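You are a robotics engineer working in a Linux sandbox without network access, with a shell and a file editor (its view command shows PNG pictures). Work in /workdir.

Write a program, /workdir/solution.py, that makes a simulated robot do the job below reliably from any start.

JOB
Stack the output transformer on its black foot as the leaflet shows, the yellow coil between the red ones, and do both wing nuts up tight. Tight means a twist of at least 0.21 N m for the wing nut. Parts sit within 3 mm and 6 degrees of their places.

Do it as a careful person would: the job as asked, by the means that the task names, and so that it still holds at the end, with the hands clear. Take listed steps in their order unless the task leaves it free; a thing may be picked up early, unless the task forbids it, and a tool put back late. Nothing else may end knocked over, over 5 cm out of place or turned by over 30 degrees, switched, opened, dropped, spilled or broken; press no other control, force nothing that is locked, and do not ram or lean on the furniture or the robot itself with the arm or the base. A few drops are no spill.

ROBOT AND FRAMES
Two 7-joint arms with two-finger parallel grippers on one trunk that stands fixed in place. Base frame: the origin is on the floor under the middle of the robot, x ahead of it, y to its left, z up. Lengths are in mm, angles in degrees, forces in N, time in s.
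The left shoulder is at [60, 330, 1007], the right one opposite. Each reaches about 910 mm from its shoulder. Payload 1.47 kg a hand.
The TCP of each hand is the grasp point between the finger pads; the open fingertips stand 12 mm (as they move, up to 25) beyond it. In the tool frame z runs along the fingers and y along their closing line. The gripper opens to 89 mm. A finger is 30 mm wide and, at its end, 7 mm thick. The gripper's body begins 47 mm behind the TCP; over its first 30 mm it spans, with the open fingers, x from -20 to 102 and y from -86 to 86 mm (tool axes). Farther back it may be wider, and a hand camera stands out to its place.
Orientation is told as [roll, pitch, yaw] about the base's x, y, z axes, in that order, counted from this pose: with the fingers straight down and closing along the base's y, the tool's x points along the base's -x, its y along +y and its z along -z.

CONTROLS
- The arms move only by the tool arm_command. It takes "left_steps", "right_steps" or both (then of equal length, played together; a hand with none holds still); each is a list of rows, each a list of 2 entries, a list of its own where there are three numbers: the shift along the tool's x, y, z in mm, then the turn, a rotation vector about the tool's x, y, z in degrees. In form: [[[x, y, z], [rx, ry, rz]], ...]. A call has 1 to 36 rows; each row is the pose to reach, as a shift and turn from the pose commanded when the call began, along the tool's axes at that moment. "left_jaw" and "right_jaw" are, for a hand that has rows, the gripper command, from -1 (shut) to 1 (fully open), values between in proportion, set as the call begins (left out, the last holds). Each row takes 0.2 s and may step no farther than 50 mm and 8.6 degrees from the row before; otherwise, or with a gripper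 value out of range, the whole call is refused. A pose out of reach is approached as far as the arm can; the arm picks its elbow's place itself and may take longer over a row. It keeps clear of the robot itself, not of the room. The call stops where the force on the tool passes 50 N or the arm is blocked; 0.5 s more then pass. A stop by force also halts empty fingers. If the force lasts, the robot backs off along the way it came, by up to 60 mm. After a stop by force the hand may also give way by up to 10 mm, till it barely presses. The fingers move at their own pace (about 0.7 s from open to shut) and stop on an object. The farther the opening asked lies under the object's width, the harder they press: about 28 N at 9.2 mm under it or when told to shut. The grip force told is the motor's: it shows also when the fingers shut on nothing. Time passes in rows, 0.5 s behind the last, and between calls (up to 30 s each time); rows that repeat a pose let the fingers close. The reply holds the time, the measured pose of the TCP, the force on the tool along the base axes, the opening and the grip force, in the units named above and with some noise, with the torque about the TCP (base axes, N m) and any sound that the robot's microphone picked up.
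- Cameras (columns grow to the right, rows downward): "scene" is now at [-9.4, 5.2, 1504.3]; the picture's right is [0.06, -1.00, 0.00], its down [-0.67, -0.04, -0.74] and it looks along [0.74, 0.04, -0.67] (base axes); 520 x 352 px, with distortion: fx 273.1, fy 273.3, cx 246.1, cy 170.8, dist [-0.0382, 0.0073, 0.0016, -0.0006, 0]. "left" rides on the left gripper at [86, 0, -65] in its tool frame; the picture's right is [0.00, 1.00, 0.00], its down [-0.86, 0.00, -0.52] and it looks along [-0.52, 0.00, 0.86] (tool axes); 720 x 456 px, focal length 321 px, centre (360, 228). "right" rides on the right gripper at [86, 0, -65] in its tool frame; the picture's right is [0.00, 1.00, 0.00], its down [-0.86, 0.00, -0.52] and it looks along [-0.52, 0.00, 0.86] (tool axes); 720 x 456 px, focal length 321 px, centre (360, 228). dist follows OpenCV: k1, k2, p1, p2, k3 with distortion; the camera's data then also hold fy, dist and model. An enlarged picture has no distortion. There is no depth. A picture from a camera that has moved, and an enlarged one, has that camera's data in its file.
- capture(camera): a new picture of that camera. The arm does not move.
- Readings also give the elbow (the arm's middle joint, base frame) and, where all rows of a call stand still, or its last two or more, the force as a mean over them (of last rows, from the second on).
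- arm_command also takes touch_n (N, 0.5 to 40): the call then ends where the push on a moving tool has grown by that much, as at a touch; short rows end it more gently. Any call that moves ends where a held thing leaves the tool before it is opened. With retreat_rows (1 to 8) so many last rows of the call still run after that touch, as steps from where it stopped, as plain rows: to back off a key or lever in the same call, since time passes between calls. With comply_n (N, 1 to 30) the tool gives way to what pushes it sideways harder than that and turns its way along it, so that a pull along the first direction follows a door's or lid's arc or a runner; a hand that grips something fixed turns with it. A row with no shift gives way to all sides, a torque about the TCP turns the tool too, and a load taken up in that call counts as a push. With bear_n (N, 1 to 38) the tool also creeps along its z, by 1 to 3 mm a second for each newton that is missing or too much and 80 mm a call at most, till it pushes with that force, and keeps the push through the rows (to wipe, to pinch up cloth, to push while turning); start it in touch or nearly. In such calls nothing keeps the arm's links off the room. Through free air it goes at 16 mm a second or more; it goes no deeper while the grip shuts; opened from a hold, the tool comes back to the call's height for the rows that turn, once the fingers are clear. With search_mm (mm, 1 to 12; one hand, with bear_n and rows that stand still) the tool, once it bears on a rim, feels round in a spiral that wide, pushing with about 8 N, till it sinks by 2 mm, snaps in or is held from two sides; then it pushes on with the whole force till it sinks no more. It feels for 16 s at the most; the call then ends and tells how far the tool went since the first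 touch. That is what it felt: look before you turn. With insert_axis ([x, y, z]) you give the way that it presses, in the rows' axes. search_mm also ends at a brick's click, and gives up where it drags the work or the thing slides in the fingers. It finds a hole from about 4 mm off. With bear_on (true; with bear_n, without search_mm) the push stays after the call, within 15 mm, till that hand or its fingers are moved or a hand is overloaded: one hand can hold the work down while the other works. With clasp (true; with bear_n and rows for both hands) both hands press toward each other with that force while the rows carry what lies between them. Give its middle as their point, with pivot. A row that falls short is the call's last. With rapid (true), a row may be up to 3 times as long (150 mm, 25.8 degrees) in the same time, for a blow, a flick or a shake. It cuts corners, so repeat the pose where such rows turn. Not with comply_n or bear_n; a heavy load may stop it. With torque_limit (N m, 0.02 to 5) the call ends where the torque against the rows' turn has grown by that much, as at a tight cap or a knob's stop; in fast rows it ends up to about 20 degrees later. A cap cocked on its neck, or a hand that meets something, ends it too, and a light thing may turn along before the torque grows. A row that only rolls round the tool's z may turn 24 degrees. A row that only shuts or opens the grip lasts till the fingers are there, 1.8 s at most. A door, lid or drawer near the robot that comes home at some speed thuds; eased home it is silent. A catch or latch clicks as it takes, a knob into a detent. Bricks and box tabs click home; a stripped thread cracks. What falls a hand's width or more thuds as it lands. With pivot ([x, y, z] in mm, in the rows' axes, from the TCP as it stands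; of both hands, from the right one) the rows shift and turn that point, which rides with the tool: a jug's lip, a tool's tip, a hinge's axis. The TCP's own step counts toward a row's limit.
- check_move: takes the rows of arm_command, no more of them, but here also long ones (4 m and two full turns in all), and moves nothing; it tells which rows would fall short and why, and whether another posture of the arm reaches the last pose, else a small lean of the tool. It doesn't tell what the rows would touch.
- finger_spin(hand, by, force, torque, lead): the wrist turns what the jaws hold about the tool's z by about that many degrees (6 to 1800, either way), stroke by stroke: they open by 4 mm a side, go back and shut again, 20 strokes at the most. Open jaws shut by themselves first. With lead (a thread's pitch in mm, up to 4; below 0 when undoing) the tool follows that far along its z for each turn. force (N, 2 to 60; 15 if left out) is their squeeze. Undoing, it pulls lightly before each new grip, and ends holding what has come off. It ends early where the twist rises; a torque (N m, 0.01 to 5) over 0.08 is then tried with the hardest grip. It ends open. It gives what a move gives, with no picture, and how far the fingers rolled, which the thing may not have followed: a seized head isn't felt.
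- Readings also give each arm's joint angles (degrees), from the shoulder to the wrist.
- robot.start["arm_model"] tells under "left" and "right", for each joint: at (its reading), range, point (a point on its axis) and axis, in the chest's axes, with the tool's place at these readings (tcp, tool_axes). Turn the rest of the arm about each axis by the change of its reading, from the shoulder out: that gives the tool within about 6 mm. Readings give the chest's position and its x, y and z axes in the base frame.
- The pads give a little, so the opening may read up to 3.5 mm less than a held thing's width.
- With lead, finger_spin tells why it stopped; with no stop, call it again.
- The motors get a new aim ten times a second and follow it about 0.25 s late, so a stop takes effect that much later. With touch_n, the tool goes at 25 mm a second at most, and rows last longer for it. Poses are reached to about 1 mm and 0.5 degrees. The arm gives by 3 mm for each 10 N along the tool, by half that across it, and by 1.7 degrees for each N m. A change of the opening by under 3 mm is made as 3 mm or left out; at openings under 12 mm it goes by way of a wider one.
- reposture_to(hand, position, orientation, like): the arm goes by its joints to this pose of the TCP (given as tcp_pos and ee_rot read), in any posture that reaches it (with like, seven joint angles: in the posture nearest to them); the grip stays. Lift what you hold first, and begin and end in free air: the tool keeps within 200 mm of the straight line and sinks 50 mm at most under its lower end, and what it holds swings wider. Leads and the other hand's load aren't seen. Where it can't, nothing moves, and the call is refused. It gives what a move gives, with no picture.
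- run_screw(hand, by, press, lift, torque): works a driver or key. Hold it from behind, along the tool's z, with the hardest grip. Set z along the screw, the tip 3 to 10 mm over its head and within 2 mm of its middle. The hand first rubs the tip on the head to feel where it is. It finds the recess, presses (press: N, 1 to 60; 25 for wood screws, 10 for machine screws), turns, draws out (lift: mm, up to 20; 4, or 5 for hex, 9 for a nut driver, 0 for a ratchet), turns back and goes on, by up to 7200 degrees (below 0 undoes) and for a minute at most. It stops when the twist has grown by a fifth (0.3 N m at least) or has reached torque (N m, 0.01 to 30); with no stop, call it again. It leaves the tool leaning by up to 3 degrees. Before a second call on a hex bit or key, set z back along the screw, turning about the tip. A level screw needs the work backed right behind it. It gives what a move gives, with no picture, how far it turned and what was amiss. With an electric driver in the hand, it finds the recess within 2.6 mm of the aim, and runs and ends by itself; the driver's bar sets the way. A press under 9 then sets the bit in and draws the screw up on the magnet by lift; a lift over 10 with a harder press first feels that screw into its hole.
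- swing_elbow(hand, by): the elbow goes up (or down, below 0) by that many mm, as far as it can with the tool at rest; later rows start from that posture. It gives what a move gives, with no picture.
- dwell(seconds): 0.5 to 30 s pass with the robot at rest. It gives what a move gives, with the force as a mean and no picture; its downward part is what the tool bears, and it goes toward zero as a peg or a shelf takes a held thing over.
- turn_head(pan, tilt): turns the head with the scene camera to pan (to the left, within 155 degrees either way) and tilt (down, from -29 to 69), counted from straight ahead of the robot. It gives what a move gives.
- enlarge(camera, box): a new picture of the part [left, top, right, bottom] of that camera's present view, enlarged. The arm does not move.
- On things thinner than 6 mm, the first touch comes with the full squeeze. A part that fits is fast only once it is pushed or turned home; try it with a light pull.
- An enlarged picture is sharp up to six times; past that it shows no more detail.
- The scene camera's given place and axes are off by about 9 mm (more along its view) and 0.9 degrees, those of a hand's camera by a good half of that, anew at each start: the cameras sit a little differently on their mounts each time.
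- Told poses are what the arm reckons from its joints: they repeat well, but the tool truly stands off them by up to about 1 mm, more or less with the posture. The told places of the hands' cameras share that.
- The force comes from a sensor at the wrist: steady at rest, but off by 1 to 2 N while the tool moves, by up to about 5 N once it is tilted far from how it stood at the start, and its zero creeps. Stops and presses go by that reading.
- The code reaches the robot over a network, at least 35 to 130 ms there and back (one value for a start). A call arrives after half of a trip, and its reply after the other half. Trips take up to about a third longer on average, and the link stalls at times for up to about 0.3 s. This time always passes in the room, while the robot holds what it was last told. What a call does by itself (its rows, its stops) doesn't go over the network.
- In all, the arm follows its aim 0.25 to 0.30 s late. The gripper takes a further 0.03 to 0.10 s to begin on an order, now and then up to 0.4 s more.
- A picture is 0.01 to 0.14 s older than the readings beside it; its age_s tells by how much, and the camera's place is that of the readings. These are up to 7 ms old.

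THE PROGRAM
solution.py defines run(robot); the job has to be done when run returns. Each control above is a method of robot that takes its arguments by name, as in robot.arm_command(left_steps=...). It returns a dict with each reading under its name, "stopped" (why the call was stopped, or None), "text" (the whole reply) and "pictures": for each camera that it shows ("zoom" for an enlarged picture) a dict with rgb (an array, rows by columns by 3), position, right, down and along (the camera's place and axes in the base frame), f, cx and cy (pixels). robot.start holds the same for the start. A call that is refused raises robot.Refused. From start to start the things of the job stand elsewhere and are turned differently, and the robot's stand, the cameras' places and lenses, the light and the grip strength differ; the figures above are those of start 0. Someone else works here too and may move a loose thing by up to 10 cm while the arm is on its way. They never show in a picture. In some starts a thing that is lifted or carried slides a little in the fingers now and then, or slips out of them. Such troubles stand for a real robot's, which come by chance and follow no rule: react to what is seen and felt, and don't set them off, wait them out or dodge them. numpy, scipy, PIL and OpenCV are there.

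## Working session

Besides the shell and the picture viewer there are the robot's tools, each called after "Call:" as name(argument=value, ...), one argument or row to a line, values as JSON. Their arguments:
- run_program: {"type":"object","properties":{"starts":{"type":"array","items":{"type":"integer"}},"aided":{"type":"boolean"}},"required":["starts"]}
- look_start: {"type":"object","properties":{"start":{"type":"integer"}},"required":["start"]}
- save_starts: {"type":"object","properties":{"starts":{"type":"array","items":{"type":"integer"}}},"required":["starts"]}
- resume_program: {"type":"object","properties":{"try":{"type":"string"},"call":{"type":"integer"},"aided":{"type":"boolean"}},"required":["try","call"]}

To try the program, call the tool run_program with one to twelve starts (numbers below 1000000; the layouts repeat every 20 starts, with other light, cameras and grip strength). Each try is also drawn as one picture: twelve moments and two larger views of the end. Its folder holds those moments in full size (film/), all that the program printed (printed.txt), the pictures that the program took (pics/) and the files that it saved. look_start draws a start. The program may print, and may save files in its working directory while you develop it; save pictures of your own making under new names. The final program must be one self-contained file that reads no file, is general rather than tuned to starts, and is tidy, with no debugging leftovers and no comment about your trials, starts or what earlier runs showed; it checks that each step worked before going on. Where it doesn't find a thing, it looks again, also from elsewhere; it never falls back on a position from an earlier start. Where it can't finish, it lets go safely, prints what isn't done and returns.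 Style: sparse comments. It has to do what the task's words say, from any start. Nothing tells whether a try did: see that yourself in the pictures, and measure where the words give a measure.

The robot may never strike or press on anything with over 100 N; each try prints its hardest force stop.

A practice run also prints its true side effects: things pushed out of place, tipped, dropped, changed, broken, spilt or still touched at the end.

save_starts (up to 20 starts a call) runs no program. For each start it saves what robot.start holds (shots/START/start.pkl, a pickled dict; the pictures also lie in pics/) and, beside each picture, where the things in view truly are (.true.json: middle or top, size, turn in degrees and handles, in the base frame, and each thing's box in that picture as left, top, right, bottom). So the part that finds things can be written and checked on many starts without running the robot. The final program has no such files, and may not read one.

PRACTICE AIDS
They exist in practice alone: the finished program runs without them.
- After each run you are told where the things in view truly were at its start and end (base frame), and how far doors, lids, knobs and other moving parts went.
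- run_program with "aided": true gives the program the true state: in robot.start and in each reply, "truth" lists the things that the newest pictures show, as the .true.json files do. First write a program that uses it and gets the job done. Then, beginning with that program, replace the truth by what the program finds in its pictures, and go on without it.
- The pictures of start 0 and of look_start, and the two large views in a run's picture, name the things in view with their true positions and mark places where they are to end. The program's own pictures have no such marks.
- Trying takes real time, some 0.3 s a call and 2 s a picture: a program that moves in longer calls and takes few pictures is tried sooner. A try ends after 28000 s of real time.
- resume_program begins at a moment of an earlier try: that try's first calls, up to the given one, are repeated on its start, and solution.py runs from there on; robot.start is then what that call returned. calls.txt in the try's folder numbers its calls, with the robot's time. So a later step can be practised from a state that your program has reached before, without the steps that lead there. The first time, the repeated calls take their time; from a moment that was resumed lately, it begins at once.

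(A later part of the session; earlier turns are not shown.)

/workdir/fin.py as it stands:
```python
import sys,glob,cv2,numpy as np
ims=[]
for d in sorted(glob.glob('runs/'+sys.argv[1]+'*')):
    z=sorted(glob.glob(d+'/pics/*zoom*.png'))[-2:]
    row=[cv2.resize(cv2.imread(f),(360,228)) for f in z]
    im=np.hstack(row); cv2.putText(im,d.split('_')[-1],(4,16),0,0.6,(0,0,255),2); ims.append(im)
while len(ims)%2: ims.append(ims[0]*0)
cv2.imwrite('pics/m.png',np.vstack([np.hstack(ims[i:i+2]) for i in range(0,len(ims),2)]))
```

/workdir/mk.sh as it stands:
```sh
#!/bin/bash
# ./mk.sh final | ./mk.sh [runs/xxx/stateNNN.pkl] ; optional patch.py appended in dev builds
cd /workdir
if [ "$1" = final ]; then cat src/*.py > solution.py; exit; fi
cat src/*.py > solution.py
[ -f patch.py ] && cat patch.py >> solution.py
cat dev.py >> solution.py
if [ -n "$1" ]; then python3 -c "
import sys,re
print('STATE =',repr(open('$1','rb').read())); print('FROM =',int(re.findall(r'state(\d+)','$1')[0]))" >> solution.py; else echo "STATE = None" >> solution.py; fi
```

Call:
run_program(
  starts=[140,141,142,143,144,145,146,147,148,149,150,151],
)

```text
start 140: the program ran to its end; ended at 803 s after 473 calls; force stops 0; side effects: none; picture: runs/055_start140/film.png
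truly, at the start (base frame, mm): three-legged iron core middle [756.0, 170.0, 782.0], turned -90.0 degrees; red coil middle [706.0, 305.0, 763.0], turned -90.0 degrees; yellow coil middle [788.0, 305.0, 763.0], turned -90.0 degrees; red coil middle [624.0, 305.0, 763.0], turned -90.0 degrees; iron bar middle [656.0, 170.0, 771.0], turned -90.0 degrees; steel clamp channel middle [711.0, -260.0, 768.0], turned -90.0 degrees; terminal strip middle [781.0, -260.0, 770.0], turned -90.0 degrees; white collar middle [641.0, -230.0, 764.0], turned -90.0 degrees; white collar middle [641.0, -290.0, 764.0], turned -90.0 degrees; teal t-shirt middle [684.0, 491.0, 789.0], its own corners (two of the hem, then the upper outer ends) [[692.0, 398.0, 748.0], [665.0, 502.0, 747.0], [813.0, 411.0, 757.0], [624.0, 422.0, 746.0]], the middle of its top edge [716.0, 602.0, 750.0], 12% lying open
truly, at the end (base frame, mm): three-legged iron core middle [695.0, -51.0, 786.0], turned -91.0 degrees; red coil middle [695.0, -51.0, 804.0], turned -90.0 degrees; yellow coil middle [695.0, -51.0, 792.0], turned -90.0 degrees; red coil middle [695.0, -51.0, 780.0], turned -91.0 degrees; iron bar middle [696.0, -50.0, 818.0], turned -91.0 degrees; steel clamp channel middle [696.0, -51.0, 821.0], turned -90.0 degrees; terminal strip middle [696.0, -51.0, 846.0], turned -90.0 degrees; white collar middle [697.0, 4.0, 834.0], turned -60.0 degrees; wing nut middle [696.0, 3.0, 854.0], turned -31.0 degrees; teal t-shirt middle [684.0, 491.0, 789.0], its own corners (two of the hem, then the upper outer ends) [[692.0, 398.0, 748.0], [665.0, 502.0, 747.0], [813.0, 411.0, 757.0], [624.0, 422.0, 746.0]], the middle of its top edge [716.0, 602.0, 750.0], 12% lying open; folded teal t-shirt middle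 [707.0, -633.0, 774.0], turned -89.0 degrees; folded teal t-shirt middle [713.0, -628.0, 754.0], turned -91.0 degrees; transformer foot middle [696.0, -51.0, 808.0], turned -91.0 degrees; transformer board middle [686.0, -50.0, 758.0], turned -90.0 degrees

start 141: the program ran to its end; ended at 1123 s after 576 calls; force stops 0; side effects: none; picture: runs/055_start141/film.png
truly, at the start (base frame, mm): three-legged iron core middle [756.0, 170.0, 782.0], turned -90.0 degrees; red coil middle [706.0, 305.0, 763.0], turned -90.0 degrees; yellow coil middle [788.0, 305.0, 763.0], turned -90.0 degrees; red coil middle [624.0, 305.0, 763.0], turned -90.0 degrees; iron bar middle [656.0, 170.0, 771.0], turned -90.0 degrees; steel clamp channel middle [711.0, -260.0, 768.0], turned -90.0 degrees; terminal strip middle [781.0, -260.0, 770.0], turned -90.0 degrees; white collar middle [641.0, -230.0, 764.0], turned -90.0 degrees; white collar middle [641.0, -290.0, 764.0], turned -90.0 degrees; wing nut middle [691.0, -410.0, 766.0], turned -20.0 degrees; wing nut middle [771.0, -410.0, 766.0], turned 10.0 degrees; folded teal t-shirt middle [707.0, -633.0, 774.0], turned -89.0 degrees; transformer foot middle [696.0, -50.0, 808.0], turned -90.0 degrees; folded teal t-shirt middle [713.0, -628.0, 754.0], turned -91.0 degrees; transformer board middle [686.0, -50.0, 758.0], turned -90.0 degrees
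truly, at the end (base frame, mm): three-legged iron core middle [695.0, -50.0, 786.0], turned -90.0 degrees; red coil middle [695.0, -51.0, 804.0], turned -90.0 degrees; yellow coil middle [696.0, -51.0, 792.0], turned -89.0 degrees; red coil middle [695.0, -51.0, 780.0], turned -89.0 degrees; iron bar middle [695.0, -50.0, 818.0], turned -89.0 degrees; steel clamp channel middle [695.0, -50.0, 821.0], turned -90.0 degrees; terminal strip middle [695.0, -49.0, 847.0], turned -90.0 degrees; white collar middle [696.0, -103.0, 834.0], turned -37.0 degrees; wing nut middle [579.0, -381.0, 766.0], turned 90.0 degrees; teal t-shirt middle [684.0, 491.0, 789.0], its own corners (two of the hem, then the upper outer ends) [[692.0, 398.0, 748.0], [665.0, 502.0, 747.0], [813.0, 411.0, 757.0], [624.0, 422.0, 746.0]], the middle of its top edge [716.0, 602.0, 750.0], 12% lying open; folded teal t-shirt middle [707.0, -633.0, 774.0], turned -89.0 degrees; folded teal t-shirt middle [713.0, -628.0, 754.0], turned -91.0 degrees; transformer foot middle [696.0, -50.0, 808.0], turned -90.0 degrees; transformer board middle [686.0, -50.0, 758.0], turned -90.0 degrees
Stopped: the wing nut could not be placed. Not done: wing nut, wing nut, tightening the wing nuts

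start 142: the program ran to its end; ended at 836 s after 483 calls; force stops 0; side effects: none; picture: runs/055_start142/film.png
truly, at the start (base frame, mm): three-legged iron core middle [756.0, 170.0, 782.0], turned -90.0 degrees; red coil middle [706.0, 305.0, 763.0], turned -90.0 degrees; yellow coil middle [788.0, 305.0, 763.0], turned -90.0 degrees; red coil middle [624.0, 305.0, 763.0], turned -90.0 degrees; iron bar middle [656.0, 170.0, 771.0], turned -90.0 degrees; steel clamp channel middle [711.0, -260.0, 768.0], turned -90.0 degrees; terminal strip middle [781.0, -260.0, 770.0], turned -90.0 degrees; white collar middle [641.0, -230.0, 764.0], turned -90.0 degrees; white collar middle [641.0, -290.0, 764.0], turned -90.0 degrees; wing nut middle [771.0, -410.0, 766.0], turned 10.0 degrees
truly, at the end (base frame, mm): three-legged iron core middle [695.0, -51.0, 786.0], turned -90.0 degrees; red coil middle [696.0, -50.0, 780.0], turned -90.0 degrees; yellow coil middle [696.0, -51.0, 792.0], turned -90.0 degrees; red coil middle [695.0, -51.0, 804.0], turned -90.0 degrees; steel clamp channel middle [695.0, -50.0, 821.0], turned -90.0 degrees; terminal strip middle [696.0, -51.0, 846.0], turned -90.0 degrees; white collar middle [696.0, 4.0, 834.0], turned -60.0 degrees; wing nut middle [696.0, 3.0, 854.0], turned 92.0 degrees; teal t-shirt middle [684.0, 491.0, 789.0], its own corners (two of the hem, then the upper outer ends) [[692.0, 398.0, 748.0], [665.0, 502.0, 747.0], [813.0, 411.0, 757.0], [624.0, 422.0, 746.0]], the middle of its top edge [716.0, 602.0, 750.0], 12% lying open; folded teal t-shirt middle [707.0, -633.0, 774.0], turned -89.0 degrees; folded teal t-shirt middle [713.0, -628.0, 754.0], turned -91.0 degrees;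 transformer foot middle [696.0, -51.0, 808.0], turned -90.0 degrees; transformer board middle [686.0, -50.0, 758.0], turned -90.0 degrees

start 143: the program ran to its end; ended at 843 s after 493 calls; force stops 0; side effects: none; picture: runs/055_start143/film.png
truly, at the start (base frame, mm): three-legged iron core middle [756.0, 170.0, 782.0], turned -90.0 degrees; red coil middle [706.0, 305.0, 763.0], turned -90.0 degrees; yellow coil middle [788.0, 305.0, 763.0], turned -90.0 degrees; red coil middle [624.0, 305.0, 763.0], turned -90.0 degrees; iron bar middle [656.0, 170.0, 771.0], turned -90.0 degrees; steel clamp channel middle [711.0, -260.0, 768.0], turned -90.0 degrees; terminal strip middle [781.0, -260.0, 770.0], turned -90.0 degrees; white collar middle [641.0, -230.0, 764.0], turned -90.0 degrees; white collar middle [641.0, -290.0, 764.0], turned -90.0 degrees; wing nut middle [691.0, -410.0, 766.0], turned -20.0 degrees; wing nut middle [771.0, -410.0, 766.0], turned 10.0 degrees; transformer foot middle [696.0, -50.0, 808.0], turned -90.0 degrees; transformer board middle [686.0, -50.0, 758.0], turned -90.0 degrees; folded teal t-shirt middle [707.0, -633.0, 774.0], turned -89.0 degrees; folded teal t-shirt middle [713.0, -628.0, 754.0], turned -91.0 degrees
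truly, at the end (base frame, mm): three-legged iron core middle [696.0, -51.0, 786.0], turned -91.0 degrees; red coil middle [696.0, -52.0, 780.0], turned -91.0 degrees; yellow coil middle [696.0, -52.0, 792.0], turned -90.0 degrees; red coil middle [695.0, -52.0, 804.0], turned -90.0 degrees; iron bar middle [696.0, -50.0, 818.0], turned -91.0 degrees; steel clamp channel middle [696.0, -50.0, 821.0], turned -91.0 degrees; terminal strip middle [697.0, -50.0, 846.0], turned -91.0 degrees; wing nut middle [695.0, -105.0, 854.0], turned -68.0 degrees; teal t-shirt middle [684.0, 491.0, 789.0], its own corners (two of the hem, then the upper outer ends) [[692.0, 398.0, 748.0], [665.0, 502.0, 747.0], [813.0, 411.0, 757.0], [624.0, 422.0, 746.0]], the middle of its top edge [716.0, 602.0, 750.0], 12% lying open; folded teal t-shirt middle [707.0, -633.0, 774.0], turned -89.0 degrees; folded teal t-shirt middle [713.0, -628.0, 754.0], turned -91.0 degrees; transformer foot middle [696.0, -51.0, 808.0], turned -91.0 degrees; transformer board middle [686.0, -50.0, 758.0], turned -90.0 degrees

start 144: the program ran to its end; ended at 751 s after 429 calls; force stops 0; side effects: none; picture: runs/055_start144/film.png
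truly, at the start (base frame, mm): three-legged iron core middle [756.0, 170.0, 782.0], turned -90.0 degrees; red coil middle [706.0, 305.0, 763.0], turned -90.0 degrees; yellow coil middle [788.0, 305.0, 763.0], turned -90.0 degrees; red coil middle [624.0, 305.0, 763.0], turned -90.0 degrees; iron bar middle [656.0, 170.0, 771.0], turned -90.0 degrees; steel clamp channel middle [711.0, -260.0, 768.0], turned -90.0 degrees; terminal strip middle [781.0, -260.0, 770.0], turned -90.0 degrees; white collar middle [641.0, -230.0, 764.0], turned -90.0 degrees; white collar middle [641.0, -290.0, 764.0], turned -90.0 degrees; wing nut middle [771.0, -410.0, 766.0], turned 10.0 degrees; teal t-shirt middle [684.0, 491.0, 789.0], its own corners (two of the hem, then the upper outer ends) [[692.0, 398.0, 748.0], [665.0, 502.0, 747.0], [813.0, 411.0, 757.0], [624.0, 422.0, 746.0]], the middle of its top edge [716.0, 602.0, 750.0], 12% lying open
truly, at the end (base frame, mm): three-legged iron core middle [695.0, -51.0, 786.0], turned -90.0 degrees; red coil middle [695.0, -51.0, 780.0], turned -90.0 degrees; yellow coil middle [695.0, -52.0, 792.0], turned -90.0 degrees; red coil middle [696.0, -52.0, 804.0], turned -91.0 degrees; iron bar middle [696.0, -50.0, 818.0], turned -92.0 degrees; steel clamp channel middle [696.0, -51.0, 821.0], turned -91.0 degrees; terminal strip middle [696.0, -51.0, 846.0], turned -90.0 degrees; white collar middle [697.0, 3.0, 834.0], turned -60.0 degrees; wing nut middle [696.0, 3.0, 854.0], turned -29.0 degrees; teal t-shirt middle [684.0, 491.0, 789.0], its own corners (two of the hem, then the upper outer ends) [[692.0, 398.0, 748.0], [665.0, 502.0, 747.0], [813.0, 411.0, 757.0], [624.0, 422.0, 746.0]], the middle of its top edge [716.0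, 602.0, 750.0], 12% lying open; folded teal t-shirt middle [707.0, -633.0, 774.0], turned -89.0 degrees; folded teal t-shirt middle [713.0, -628.0, 754.0], turned -91.0 degrees; transformer foot middle [696.0, -51.0, 808.0], turned -91.0 degrees; transformer board middle [686.0, -50.0, 758.0], turned -90.0 degrees

start 145: the program ran to its end; ended at 735 s after 427 calls; force stops 0; side effects: none; picture: runs/055_start145/film.png
truly, at the start (base frame, mm): three-legged iron core middle [756.0, 170.0, 782.0], turned -90.0 degrees; red coil middle [706.0, 305.0, 763.0], turned -90.0 degrees; yellow coil middle [788.0, 305.0, 763.0], turned -90.0 degrees; red coil middle [624.0, 305.0, 763.0], turned -90.0 degrees; iron bar middle [656.0, 170.0, 771.0], turned -90.0 degrees; steel clamp channel middle [711.0, -260.0, 768.0], turned -90.0 degrees; terminal strip middle [781.0, -260.0, 770.0], turned -90.0 degrees; white collar middle [641.0, -230.0, 764.0], turned -90.0 degrees; white collar middle [641.0, -290.0, 764.0], turned -90.0 degrees; transformer foot middle [696.0, -50.0, 808.0], turned -90.0 degrees; transformer board middle [686.0, -50.0, 758.0], turned -90.0 degrees; teal t-shirt middle [684.0, 491.0, 789.0], its own corners (two of the hem, then the upper outer ends) [[692.0, 398.0, 748.0], [665.0, 502.0, 747.0], [813.0, 411.0, 757.0], [624.0, 422.0, 746.0]], the middle of its top edge [716.0, 602.0, 750.0], 12% lying open
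truly, at the end (base frame, mm): three-legged iron core middle [696.0, -51.0, 786.0], turned -90.0 degrees; red coil middle [696.0, -51.0, 780.0], turned -90.0 degrees; yellow coil middle [696.0, -51.0, 792.0], turned -89.0 degrees; red coil middle [696.0, -51.0, 804.0], turned -90.0 degrees; iron bar middle [697.0, -51.0, 818.0], turned -91.0 degrees; steel clamp channel middle [697.0, -50.0, 821.0], turned -91.0 degrees; terminal strip middle [697.0, -50.0, 846.0], turned -90.0 degrees; wing nut middle [696.0, 4.0, 854.0], turned -29.0 degrees; teal t-shirt middle [684.0, 491.0, 789.0], its own corners (two of the hem, then the upper outer ends) [[692.0, 398.0, 748.0], [665.0, 502.0, 747.0], [813.0, 411.0, 757.0], [624.0, 422.0, 746.0]], the middle of its top edge [716.0, 602.0, 750.0], 12% lying open; folded teal t-shirt middle [707.0, -633.0, 774.0], turned -89.0 degrees; folded teal t-shirt middle [713.0, -628.0, 754.0], turned -91.0 degrees; transformer foot middle [696.0, -50.0, 808.0], turned -91.0 degrees; transformer board middle [686.0, -50.0, 758.0], turned -90.0 degrees

start 146: the program ran to its end; ended at 780 s after 471 calls; force stops 0; side effects: none; picture: runs/055_start146/film.png
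truly, at the start (base frame, mm): three-legged iron core middle [756.0, 170.0, 782.0], turned -90.0 degrees; red coil middle [706.0, 305.0, 763.0], turned -90.0 degrees; yellow coil middle [788.0, 305.0, 763.0], turned -90.0 degrees; red coil middle [624.0, 305.0, 763.0], turned -90.0 degrees; iron bar middle [656.0, 170.0, 771.0], turned -90.0 degrees; steel clamp channel middle [711.0, -260.0, 768.0], turned -90.0 degrees; terminal strip middle [781.0, -260.0, 770.0], turned -90.0 degrees; white collar middle [641.0, -230.0, 764.0], turned -90.0 degrees; white collar middle [641.0, -290.0, 764.0], turned -90.0 degrees; wing nut middle [771.0, -410.0, 766.0], turned 10.0 degrees; transformer foot middle [696.0, -50.0, 808.0], turned -90.0 degrees; transformer board middle [686.0, -50.0, 758.0], turned -90.0 degrees; folded teal t-shirt middle [707.0, -633.0, 774.0], turned -89.0 degrees; folded teal t-shirt middle [713.0, -628.0, 754.0], turned -91.0 degrees
truly, at the end (base frame, mm): three-legged iron core middle [696.0, -51.0, 786.0], turned -90.0 degrees; red coil middle [695.0, -51.0, 780.0], turned -90.0 degrees; yellow coil middle [696.0, -51.0, 792.0], turned -89.0 degrees; red coil middle [696.0, -51.0, 804.0], turned -90.0 degrees; iron bar middle [696.0, -50.0, 818.0], turned -91.0 degrees; steel clamp channel middle [696.0, -50.0, 821.0], turned -91.0 degrees; terminal strip middle [696.0, -50.0, 846.0], turned -90.0 degrees; white collar middle [697.0, 4.0, 834.0], turned -60.0 degrees; wing nut middle [696.0, 4.0, 854.0], turned -87.0 degrees; teal t-shirt middle [684.0, 491.0, 789.0], its own corners (two of the hem, then the upper outer ends) [[692.0, 398.0, 748.0], [665.0, 502.0, 747.0], [813.0, 411.0, 757.0], [624.0, 422.0, 746.0]], the middle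 of its top edge [716.0, 602.0, 750.0], 12% lying open; folded teal t-shirt middle [707.0, -633.0, 774.0], turned -89.0 degrees; folded teal t-shirt middle [713.0, -628.0, 754.0], turned -91.0 degrees; transformer foot middle [696.0, -50.0, 808.0], turned -90.0 degrees; transformer board middle [686.0, -50.0, 758.0], turned -90.0 degrees

start 147: the program ran to its end; ended at 810 s after 459 calls; force stops 0; side effects: none; picture: runs/055_start147/film.png
truly, at the start (base frame, mm): three-legged iron core middle [756.0, 170.0, 782.0], turned -90.0 degrees; red coil middle [706.0, 305.0, 763.0], turned -90.0 degrees; yellow coil middle [788.0, 305.0, 763.0], turned -90.0 degrees; red coil middle [624.0, 305.0, 763.0], turned -90.0 degrees; iron bar middle [656.0, 170.0, 771.0], turned -90.0 degrees; steel clamp channel middle [711.0, -260.0, 768.0], turned -90.0 degrees; terminal strip middle [781.0, -260.0, 770.0], turned -90.0 degrees; white collar middle [641.0, -230.0, 764.0], turned -90.0 degrees; white collar middle [641.0, -290.0, 764.0], turned -90.0 degrees; wing nut middle [691.0, -410.0, 766.0], turned -20.0 degrees; wing nut middle [771.0, -410.0, 766.0], turned 10.0 degrees
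truly, at the end (base frame, mm): three-legged iron core middle [696.0, -51.0, 786.0], turned -90.0 degrees; red coil middle [696.0, -52.0, 780.0], turned -90.0 degrees; yellow coil middle [696.0, -52.0, 792.0], turned -90.0 degrees; red coil middle [696.0, -51.0, 804.0], turned -90.0 degrees; iron bar middle [696.0, -51.0, 818.0], turned -91.0 degrees; steel clamp channel middle [697.0, -50.0, 821.0], turned -91.0 degrees; terminal strip middle [697.0, -51.0, 846.0], turned -90.0 degrees; wing nut middle [697.0, 3.0, 854.0], turned -29.0 degrees; wing nut middle [695.0, -105.0, 854.0], turned -58.0 degrees; teal t-shirt middle [684.0, 491.0, 789.0], its own corners (two of the hem, then the upper outer ends) [[692.0, 398.0, 748.0], [665.0, 502.0, 747.0], [813.0, 411.0, 757.0], [624.0, 422.0, 746.0]], the middle of its top edge [716.0, 602.0, 750.0], 12% lying open; folded teal t-shirt middle [707.0, -633.0, 774.0], turned -89.0 degrees; folded teal t-shirt middle [713.0, -628.0, 754.0], turned -91.0 degrees; transformer foot middle [696.0, -51.0, 808.0], turned -91.0 degrees; transformer board middle [686.0, -50.0, 758.0], turned -90.0 degrees

start 148: the program ran to its end; ended at 807 s after 458 calls; force stops 0; side effects: none; picture: runs/055_start148/film.png
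truly, at the start (base frame, mm): three-legged iron core middle [756.0, 170.0, 782.0], turned -90.0 degrees; red coil middle [706.0, 305.0, 763.0], turned -90.0 degrees; yellow coil middle [788.0, 305.0, 763.0], turned -90.0 degrees; red coil middle [624.0, 305.0, 763.0], turned -90.0 degrees; iron bar middle [656.0, 170.0, 771.0], turned -90.0 degrees; steel clamp channel middle [711.0, -260.0, 768.0], turned -90.0 degrees; terminal strip middle [781.0, -260.0, 770.0], turned -90.0 degrees; white collar middle [641.0, -230.0, 764.0], turned -90.0 degrees; white collar middle [641.0, -290.0, 764.0], turned -90.0 degrees; wing nut middle [691.0, -410.0, 766.0], turned -20.0 degrees; wing nut middle [771.0, -410.0, 766.0], turned 10.0 degrees
truly, at the end (base frame, mm): three-legged iron core middle [696.0, -51.0, 786.0], turned -90.0 degrees; red coil middle [696.0, -51.0, 804.0], turned -90.0 degrees; yellow coil middle [696.0, -51.0, 792.0], turned -90.0 degrees; red coil middle [696.0, -51.0, 780.0], turned -90.0 degrees; iron bar middle [696.0, -50.0, 818.0], turned -91.0 degrees; steel clamp channel middle [696.0, -50.0, 821.0], turned -91.0 degrees; terminal strip middle [697.0, -51.0, 846.0], turned -91.0 degrees; white collar middle [697.0, 4.0, 834.0], turned -60.0 degrees; wing nut middle [697.0, 4.0, 854.0], turned -29.0 degrees; teal t-shirt middle [683.0, 492.0, 789.0], its own corners (two of the hem, then the upper outer ends) [[692.0, 398.0, 748.0], [664.0, 502.0, 747.0], [812.0, 411.0, 757.0], [624.0, 423.0, 746.0]], the middle of its top edge [716.0, 602.0, 750.0], 12% lying open; folded teal t-shirt middle [707.0, -632.0, 774.0], turned -89.0 degrees; folded teal t-shirt middle [713.0, -628.0, 754.0], turned -91.0 degrees; transformer foot middle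 [696.0, -50.0, 808.0], turned -91.0 degrees; transformer board middle [686.0, -50.0, 758.0], turned -90.0 degrees

start 149: the program ran to its end; ended at 749 s after 428 calls; force stops 0; side effects: none; picture: runs/055_start149/film.png
truly, at the start (base frame, mm): three-legged iron core middle [756.0, 170.0, 782.0], turned -90.0 degrees; red coil middle [706.0, 305.0, 763.0], turned -90.0 degrees; yellow coil middle [788.0, 305.0, 763.0], turned -90.0 degrees; red coil middle [624.0, 305.0, 763.0], turned -90.0 degrees; iron bar middle [656.0, 170.0, 771.0], turned -90.0 degrees; steel clamp channel middle [711.0, -260.0, 768.0], turned -90.0 degrees; terminal strip middle [781.0, -260.0, 770.0], turned -90.0 degrees; white collar middle [641.0, -230.0, 764.0], turned -90.0 degrees; white collar middle [641.0, -290.0, 764.0], turned -90.0 degrees; wing nut middle [691.0, -410.0, 766.0], turned -20.0 degrees; wing nut middle [771.0, -410.0, 766.0], turned 10.0 degrees; transformer foot middle [696.0, -50.0, 808.0], turned -90.0 degrees; transformer board middle [686.0, -50.0, 758.0], turned -90.0 degrees; teal t-shirt middle [684.0, 491.0, 789.0], its own corners (two of the hem, then the upper outer ends) [[692.0, 398.0, 748.0], [665.0, 502.0, 747.0], [813.0, 411.0, 757.0], [624.0, 422.0, 746.0]], the middle of its top edge [716.0, 602.0, 750.0], 12% lying open
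truly, at the end (base frame, mm): three-legged iron core middle [696.0, -51.0, 786.0], turned -90.0 degrees; red coil middle [695.0, -50.0, 780.0], turned -90.0 degrees; yellow coil middle [695.0, -51.0, 792.0], turned -90.0 degrees; red coil middle [695.0, -51.0, 804.0], turned -90.0 degrees; iron bar middle [697.0, -50.0, 818.0], turned -91.0 degrees; steel clamp channel middle [696.0, -50.0, 821.0], turned -91.0 degrees; terminal strip middle [697.0, -50.0, 846.0], turned -91.0 degrees; wing nut middle [695.0, -104.0, 854.0], turned -57.0 degrees; wing nut middle [697.0, 4.0, 854.0], turned -8.0 degrees; teal t-shirt middle [684.0, 491.0, 789.0], its own corners (two of the hem, then the upper outer ends) [[692.0, 398.0, 748.0], [665.0, 502.0, 747.0], [813.0, 411.0, 757.0], [624.0, 422.0, 746.0]], the middle of its top edge [716.0, 602.0, 750.0], 12% lying open; folded teal t-shirt middle [707.0, -633.0, 774.0], turned -89.0 degrees; folded teal t-shirt middle [713.0, -628.0, 754.0], turned -91.0 degrees; transformer foot middle [696.0, -50.0, 808.0], turned -91.0 degrees; transformer board middle [686.0, -50.0, 758.0], turned -90.0 degrees

start 150: the program ran to its end; ended at 707 s after 423 calls; force stops 0; side effects: none; picture: runs/055_start150/film.png
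truly, at the start (base frame, mm): three-legged iron core middle [756.0, 170.0, 782.0], turned -90.0 degrees; red coil middle [706.0, 305.0, 763.0], turned -90.0 degrees; yellow coil middle [788.0, 305.0, 763.0], turned -90.0 degrees; red coil middle [624.0, 305.0, 763.0], turned -90.0 degrees; iron bar middle [656.0, 170.0, 771.0], turned -90.0 degrees; steel clamp channel middle [711.0, -260.0, 768.0], turned -90.0 degrees; terminal strip middle [781.0, -260.0, 770.0], turned -90.0 degrees; white collar middle [641.0, -230.0, 764.0], turned -90.0 degrees; white collar middle [641.0, -290.0, 764.0], turned -90.0 degrees; wing nut middle [691.0, -410.0, 766.0], turned -20.0 degrees; wing nut middle [771.0, -410.0, 766.0], turned 10.0 degrees
truly, at the end (base frame, mm): three-legged iron core middle [696.0, -51.0, 786.0], turned -90.0 degrees; red coil middle [695.0, -52.0, 780.0], turned -90.0 degrees; yellow coil middle [696.0, -51.0, 792.0], turned -90.0 degrees; red coil middle [696.0, -51.0, 804.0], turned -90.0 degrees; iron bar middle [696.0, -50.0, 818.0], turned -91.0 degrees; steel clamp channel middle [696.0, -50.0, 821.0], turned -91.0 degrees; terminal strip middle [696.0, -51.0, 846.0], turned -90.0 degrees; white collar middle [697.0, 3.0, 834.0], turned -61.0 degrees; wing nut middle [696.0, 3.0, 854.0], turned -31.0 degrees; folded teal t-shirt middle [707.0, -633.0, 774.0], turned -89.0 degrees; folded teal t-shirt middle [713.0, -628.0, 754.0], turned -91.0 degrees; transformer foot middle [696.0, -51.0, 808.0], turned -91.0 degrees; transformer board middle [686.0, -50.0, 758.0], turned -90.0 degrees; teal t-shirt middle [684.0, 491.0, 789.0], its own corners (two of the hem, then the upper outer ends) [[692.0, 398.0, 748.0], [665.0, 502.0,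 747.0], [813.0, 411.0, 757.0], [624.0, 422.0, 746.0]], the middle of its top edge [716.0, 602.0, 750.0], 12% lying open

start 151: the program ran to its end; ended at 765 s after 439 calls; force stops 0; side effects: none; picture: runs/055_start151/film.png
truly, at the start (base frame, mm): three-legged iron core middle [756.0, 170.0, 782.0], turned -90.0 degrees; red coil middle [706.0, 305.0, 763.0], turned -90.0 degrees; yellow coil middle [788.0, 305.0, 763.0], turned -90.0 degrees; red coil middle [624.0, 305.0, 763.0], turned -90.0 degrees; iron bar middle [656.0, 170.0, 771.0], turned -90.0 degrees; steel clamp channel middle [711.0, -260.0, 768.0], turned -90.0 degrees; terminal strip middle [781.0, -260.0, 770.0], turned -90.0 degrees; white collar middle [641.0, -230.0, 764.0], turned -90.0 degrees; white collar middle [641.0, -290.0, 764.0], turned -90.0 degrees; wing nut middle [691.0, -410.0, 766.0], turned -20.0 degrees; wing nut middle [771.0, -410.0, 766.0], turned 10.0 degrees; transformer foot middle [696.0, -50.0, 808.0], turned -90.0 degrees; transformer board middle [686.0, -50.0, 758.0], turned -90.0 degrees; teal t-shirt middle [684.0, 491.0, 789.0], its own corners (two of the hem, then the upper outer ends) [[692.0, 398.0, 748.0], [665.0, 502.0, 747.0], [813.0, 411.0, 757.0], [624.0, 422.0, 746.0]], the middle of its top edge [716.0, 602.0, 750.0], 12% lying open
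truly, at the end (base frame, mm): three-legged iron core middle [696.0, -51.0, 786.0], turned -91.0 degrees; red coil middle [697.0, -52.0, 804.0], turned -91.0 degrees; yellow coil middle [697.0, -52.0, 792.0], turned -91.0 degrees; red coil middle [696.0, -51.0, 780.0], turned -91.0 degrees; iron bar middle [697.0, -50.0, 818.0], turned -91.0 degrees; steel clamp channel middle [696.0, -51.0, 821.0], turned -90.0 degrees; terminal strip middle [697.0, -50.0, 846.0], turned -91.0 degrees; white collar middle [697.0, 3.0, 834.0], turned -60.0 degrees; wing nut middle [697.0, 3.0, 854.0], turned -28.0 degrees; teal t-shirt middle [684.0, 491.0, 789.0], its own corners (two of the hem, then the upper outer ends) [[692.0, 398.0, 748.0], [665.0, 502.0, 747.0], [813.0, 411.0, 757.0], [624.0, 422.0, 746.0]], the middle of its top edge [716.0, 602.0, 750.0], 12% lying open; folded teal t-shirt middle [707.0, -633.0, 774.0], turned -89.0 degrees; folded teal t-shirt middle [713.0, -628.0, 754.0], turned -91.0 degrees; transformer foot middle [696.0, -51.0, 808.0], turned -91.0 degrees; transformer board middle [686.0, -50.0, 758.0], turned -90.0 degrees
```

```bash
cd /workdir; cat zs.py; cat ex.py; ls runs/055_start141/pics | grep -c png; ls runs/055_start141/pics | grep png | tr '\n' ' '; echo; sed -n '175,300p' runs/055_start141/calls.txt | cut -c1-150
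```

```text
import glob,cv2,numpy as np,sys
z=sorted(glob.glob(sys.argv[1]+'/pics/*.png'))
a,b=int(sys.argv[2]),int(sys.argv[3])
ims=[]
for f in z:
    n=int(f.split('/')[-1][:3])
    if a<=n<=b:
        im=cv2.resize(cv2.imread(f),(192,122),interpolation=cv2.INTER_AREA); cv2.putText(im,str(n),(4,14),0,0.5,(0,0,255),2); ims.append(im)
while len(ims)%9: ims.append(ims[0]*0)
cv2.imwrite('pics/m.png',np.vstack([np.hstack(ims[i:i+9]) for i in range(0,len(ims),9)]))
import glob,cv2,numpy as np,sys
rows=[]
for d in sorted(glob.glob('runs/'+sys.argv[1]+'*')):
    z=sorted(glob.glob(d+'/pics/*.png'))[3:]
    full=[i for i,f in enumerate(z) if 'zoom' not in f][2:]
    last=-9
    for i in full:
        if int(z[i].split('/')[-1][:3])<22: continue
        ims=[]
        for f in z[i-2:i+7]:
            im=cv2.resize(cv2.imread(f),(192,122),interpolation=cv2.INTER_AREA); cv2.putText(im,d[-2:]+':'+f.split('/')[-1][:3],(4,14),0,0.5,(0,0,255),2); ims.append(im)
        rows.append(np.hstack(ims))
cv2.imwrite('pics/m.png',np.vstack(rows))
177
000_left.png 000_right.png 000_scene.png 006_zoom.png 007_zoom.png 008_left.png 009_zoom.png 013_zoom.png 014_zoom.png 015_right.png 018_right.png 021_left.png 024_right.png 027_left.png 043_zoom.png 045_zoom.png 048_zoom.png 056_zoom.png 063_zoom.png 066_zoom.png 069_left.png 072_zoom.png 074_zoom.png 077_zoom.png 080_zoom.png 087_zoom.png 089_zoom.png 096_zoom.png 098_zoom.png 106_zoom.png 113_zoom.png 115_zoom.png 125_left.png 127_zoom.png 130_zoom.png 132_zoom.png 134_zoom.png 141_zoom.png 148_zoom.png 150_zoom.png 157_zoom.png 164_zoom.png 167_zoom.png 169_zoom.png 172_zoom.png 178_zoom.png 185_zoom.png 187_zoom.png 194_zoom.png 201_zoom.png 206_zoom.png 208_zoom.png 210_zoom.png 212_zoom.png 214_zoom.png 218_zoom.png 220_zoom.png 222_zoom.png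 229_zoom.png 231_zoom.png 237_zoom.png 239_zoom.png 246_zoom.png 248_zoom.png 257_zoom.png 260_zoom.png 262_zoom.png 264_zoom.png 267_zoom.png 273_zoom.png 281_zoom.png 284_zoom.png 286_zoom.png 288_zoom.png 290_zoom.png 297_zoom.png 305_zoom.png 308_zoom.png 311_zoom.png 313_zoom.png 315_zoom.png 325_right.png 327_zoom.png 329_zoom.png 331_zoom.png 333_zoom.png 339_zoom.png 347_zoom.png 349_zoom.png 357_zoom.png 359_zoom.png 366_zoom.png 374_zoom.png 376_zoom.png 383_zoom.png 399_right.png 401_zoom.png 403_zoom.png 405_zoom.png 408_zoom.png 411_right.png 413_zoom.png 415_zoom.png 417_zoom.png 419_zoom.png 422_right.png 424_zoom.png 426_zoom.png 428_zoom.png 431_zoom.png 434_right.png 436_zoom.png 438_zoom.png 440_zoom.png 442_zoom.png 445_right.png 447_zoom.png 449_zoom.png 451_zoom.png 454_zoom.png 457_right.png 459_zoom.png 461_zoom.png 463_zoom.png 465_zoom.png 468_right.png 470_zoom.png 472_zoom.png 474_zoom.png 477_zoom.png 480_right.png 482_zoom.png 484_zoom.png 486_zoom.png 488_zoom.png 491_right.png 493_zoom.png 495_zoom.png 497_zoom.png 499_zoom.png 503_right.png 505_zoom.png 507_zoom.png 509_zoom.png 511_zoom.png 514_right.png 516_zoom.png 518_zoom.png 520_zoom.png 535_right.png 537_zoom.png 539_zoom.png 541_zoom.png 543_zoom.png 551_right.png 553_zoom.png 556_zoom.png 558_zoom.png 572_right.png 574_zoom.png 576_zoom.png 578_zoom.png 580_zoom.png 589_right.png 591_zoom.png 593_zoom.png 595_zoom.png 609_right.png 611_zoom.png 613_zoom.png 615_zoom.png 618_zoom.png 621_right.png 623_zoom.png 625_zoom.png 627_zoom.png 629_zoom.png 
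175 333.7 s enlarge
176 335.4 s arm_command
177 335.5 s enlarge
178 338.7 s arm_command
179 338.8 s enlarge
180 342.0 s arm_command
181 342.1 s enlarge
182 347.3 s arm_command
183 349.9 s arm_command
184 349.9 s enlarge
185 352.3 s arm_command
186 352.4 s enlarge
187 355.3 s arm_command
188 355.4 s enlarge
189 356.8 s arm_command
190 358.8 s arm_command
191 360.1 s arm_command
192 361.4 s arm_command
193 367.3 s arm_command
194 367.3 s enlarge
195 368.9 s arm_command
196 368.9 s enlarge
197 370.5 s arm_command
198 375.3 s arm_command
199 376.3 s arm_command
200 377.7 s arm_command
201 379.1 s arm_command
202 379.2 s enlarge
203 382.4 s arm_command
204 382.5 s enlarge
205 384.1 s arm_command
206 385.9 s arm_command
207 387.1 s arm_command
208 388.6 s arm_command
209 394.2 s arm_command
210 394.3 s enlarge
211 395.9 s arm_command
212 395.9 s enlarge
213 397.5 s arm_command
214 399.8 s arm_command
215 405.4 s arm_command
216 410.2 s arm_command
217 411.3 s arm_command
218 412.5 s arm_command
219 413.7 s arm_command
220 413.7 s enlarge
221 415.0 s arm_command
222 416.2 s arm_command
223 416.2 s enlarge
224 419.1 s arm_command
225 419.1 s enlarge
226 421.9 s arm_command
227 422.0 s enlarge
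228 434.2 s arm_command
229 434.2 s enlarge
230 435.9 s arm_command
231 437.7 s arm_command
232 439.2 s arm_command
233 440.6 s arm_command
234 444.1 s arm_command
235 444.1 s enlarge
236 445.7 s arm_command
237 449.0 s arm_command
238 453.8 s arm_command
239 454.8 s arm_command
240 456.0 s arm_command
241 457.2 s arm_command
242 457.2 s enlarge
243 458.5 s arm_command
244 459.7 s arm_command
245 459.7 s enlarge
246 462.5 s arm_command
247 462.6 s enlarge
248 465.4 s arm_command
249 465.5 s enlarge
250 477.7 s arm_command
251 477.8 s enlarge
252 479.3 s arm_command
253 481.1 s arm_command
254 483.1 s arm_command
255 484.5 s arm_command
256 487.9 s arm_command
257 487.9 s enlarge
258 489.5 s arm_command
259 491.4 s arm_command
260 495.6 s arm_command
261 500.4 s arm_command
262 501.4 s arm_command
263 502.9 s arm_command
264 504.1 s arm_command
265 504.1 s enlarge
266 505.4 s arm_command
267 506.6 s arm_command
268 506.6 s enlarge
269 509.4 s arm_command
270 509.5 s enlarge
271 512.3 s arm_command
272 512.4 s enlarge
273 524.3 s arm_command
274 524.4 s enlarge
275 525.9 s arm_command
276 527.7 s arm_command
277 529.3 s arm_command
278 530.7 s arm_command
279 532.7 s arm_command
280 533.7 s arm_command
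281 534.9 s arm_command
282 537.3 s arm_command
283 537.4 s capture
284 540.6 s arm_command
285 540.6 s enlarge
286 543.9 s arm_command
287 543.9 s enlarge
288 547.2 s arm_command
289 547.2 s enlarge
290 556.7 s arm_command
291 556.7 s enlarge
292 558.3 s arm_command
293 559.7 s arm_command
294 561.0 s arm_command
295 562.4 s arm_command
296 565.6 s arm_command
297 565.6 s enlarge
298 567.2 s arm_command
299 570.2 s arm_command
300 575.0 s arm_command
```

View /workdir/runs/055_start141/film.png

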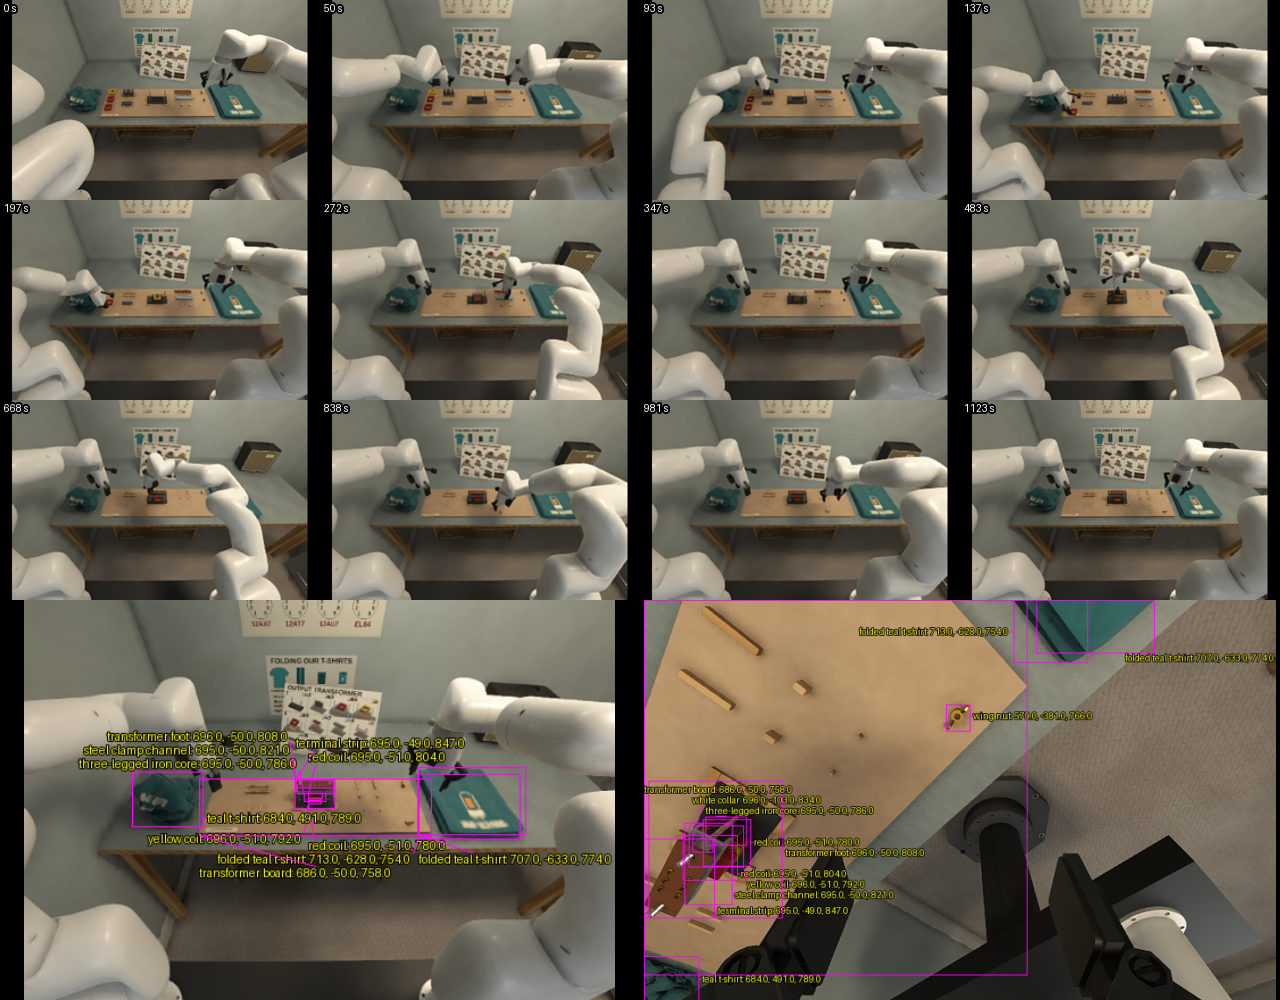

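```bash
cd /workdir && python3 zs.py runs/055_start141 160 460 && cp pics/m.png pics/m1.png && python3 zs.py runs/055_start141 0 160
```

```text
(no output)
```

View /workdir/pics/m1.png

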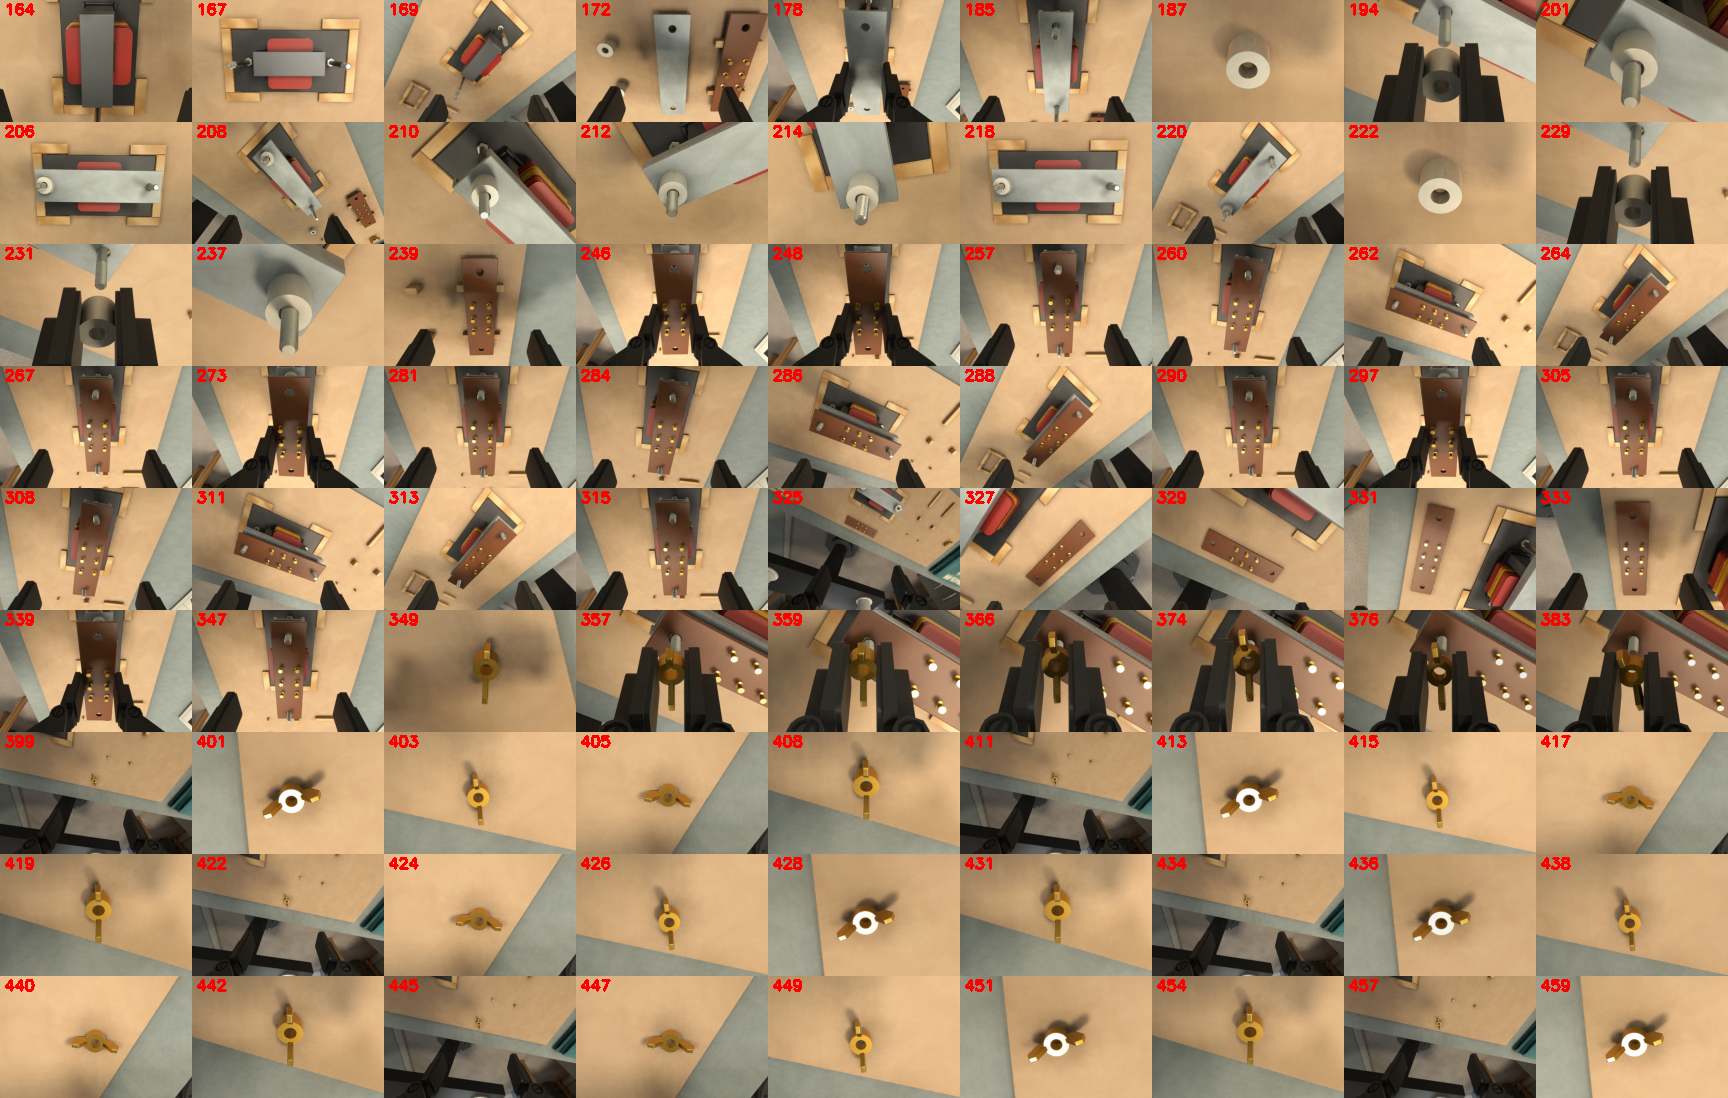

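View /workdir/pics/m.png

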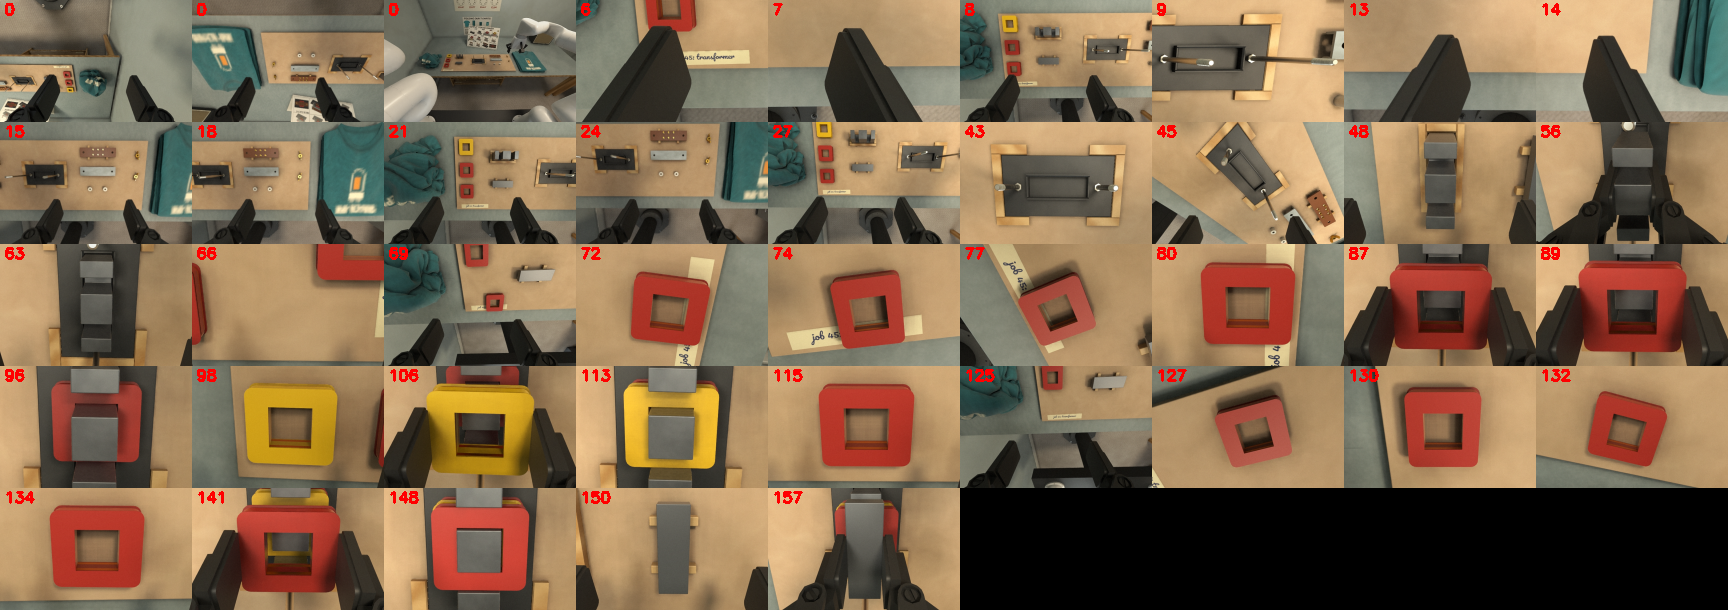

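```bash
cd /workdir; ./mk.sh; python3 fin.py 055; cat runs/055_start141/pics/013_zoom.json
```

```text
{"position": [717.2, -248.7, 1084.9], "right": [0.0014, -1.0, 0.0059], "down": [-0.9875, -0.0005, 0.1575], "along": [-0.1575, -0.006, -0.9875], "f": 1100.7, "cx": 891.4, "cy": -75.4, "age_s": 0.025}
```

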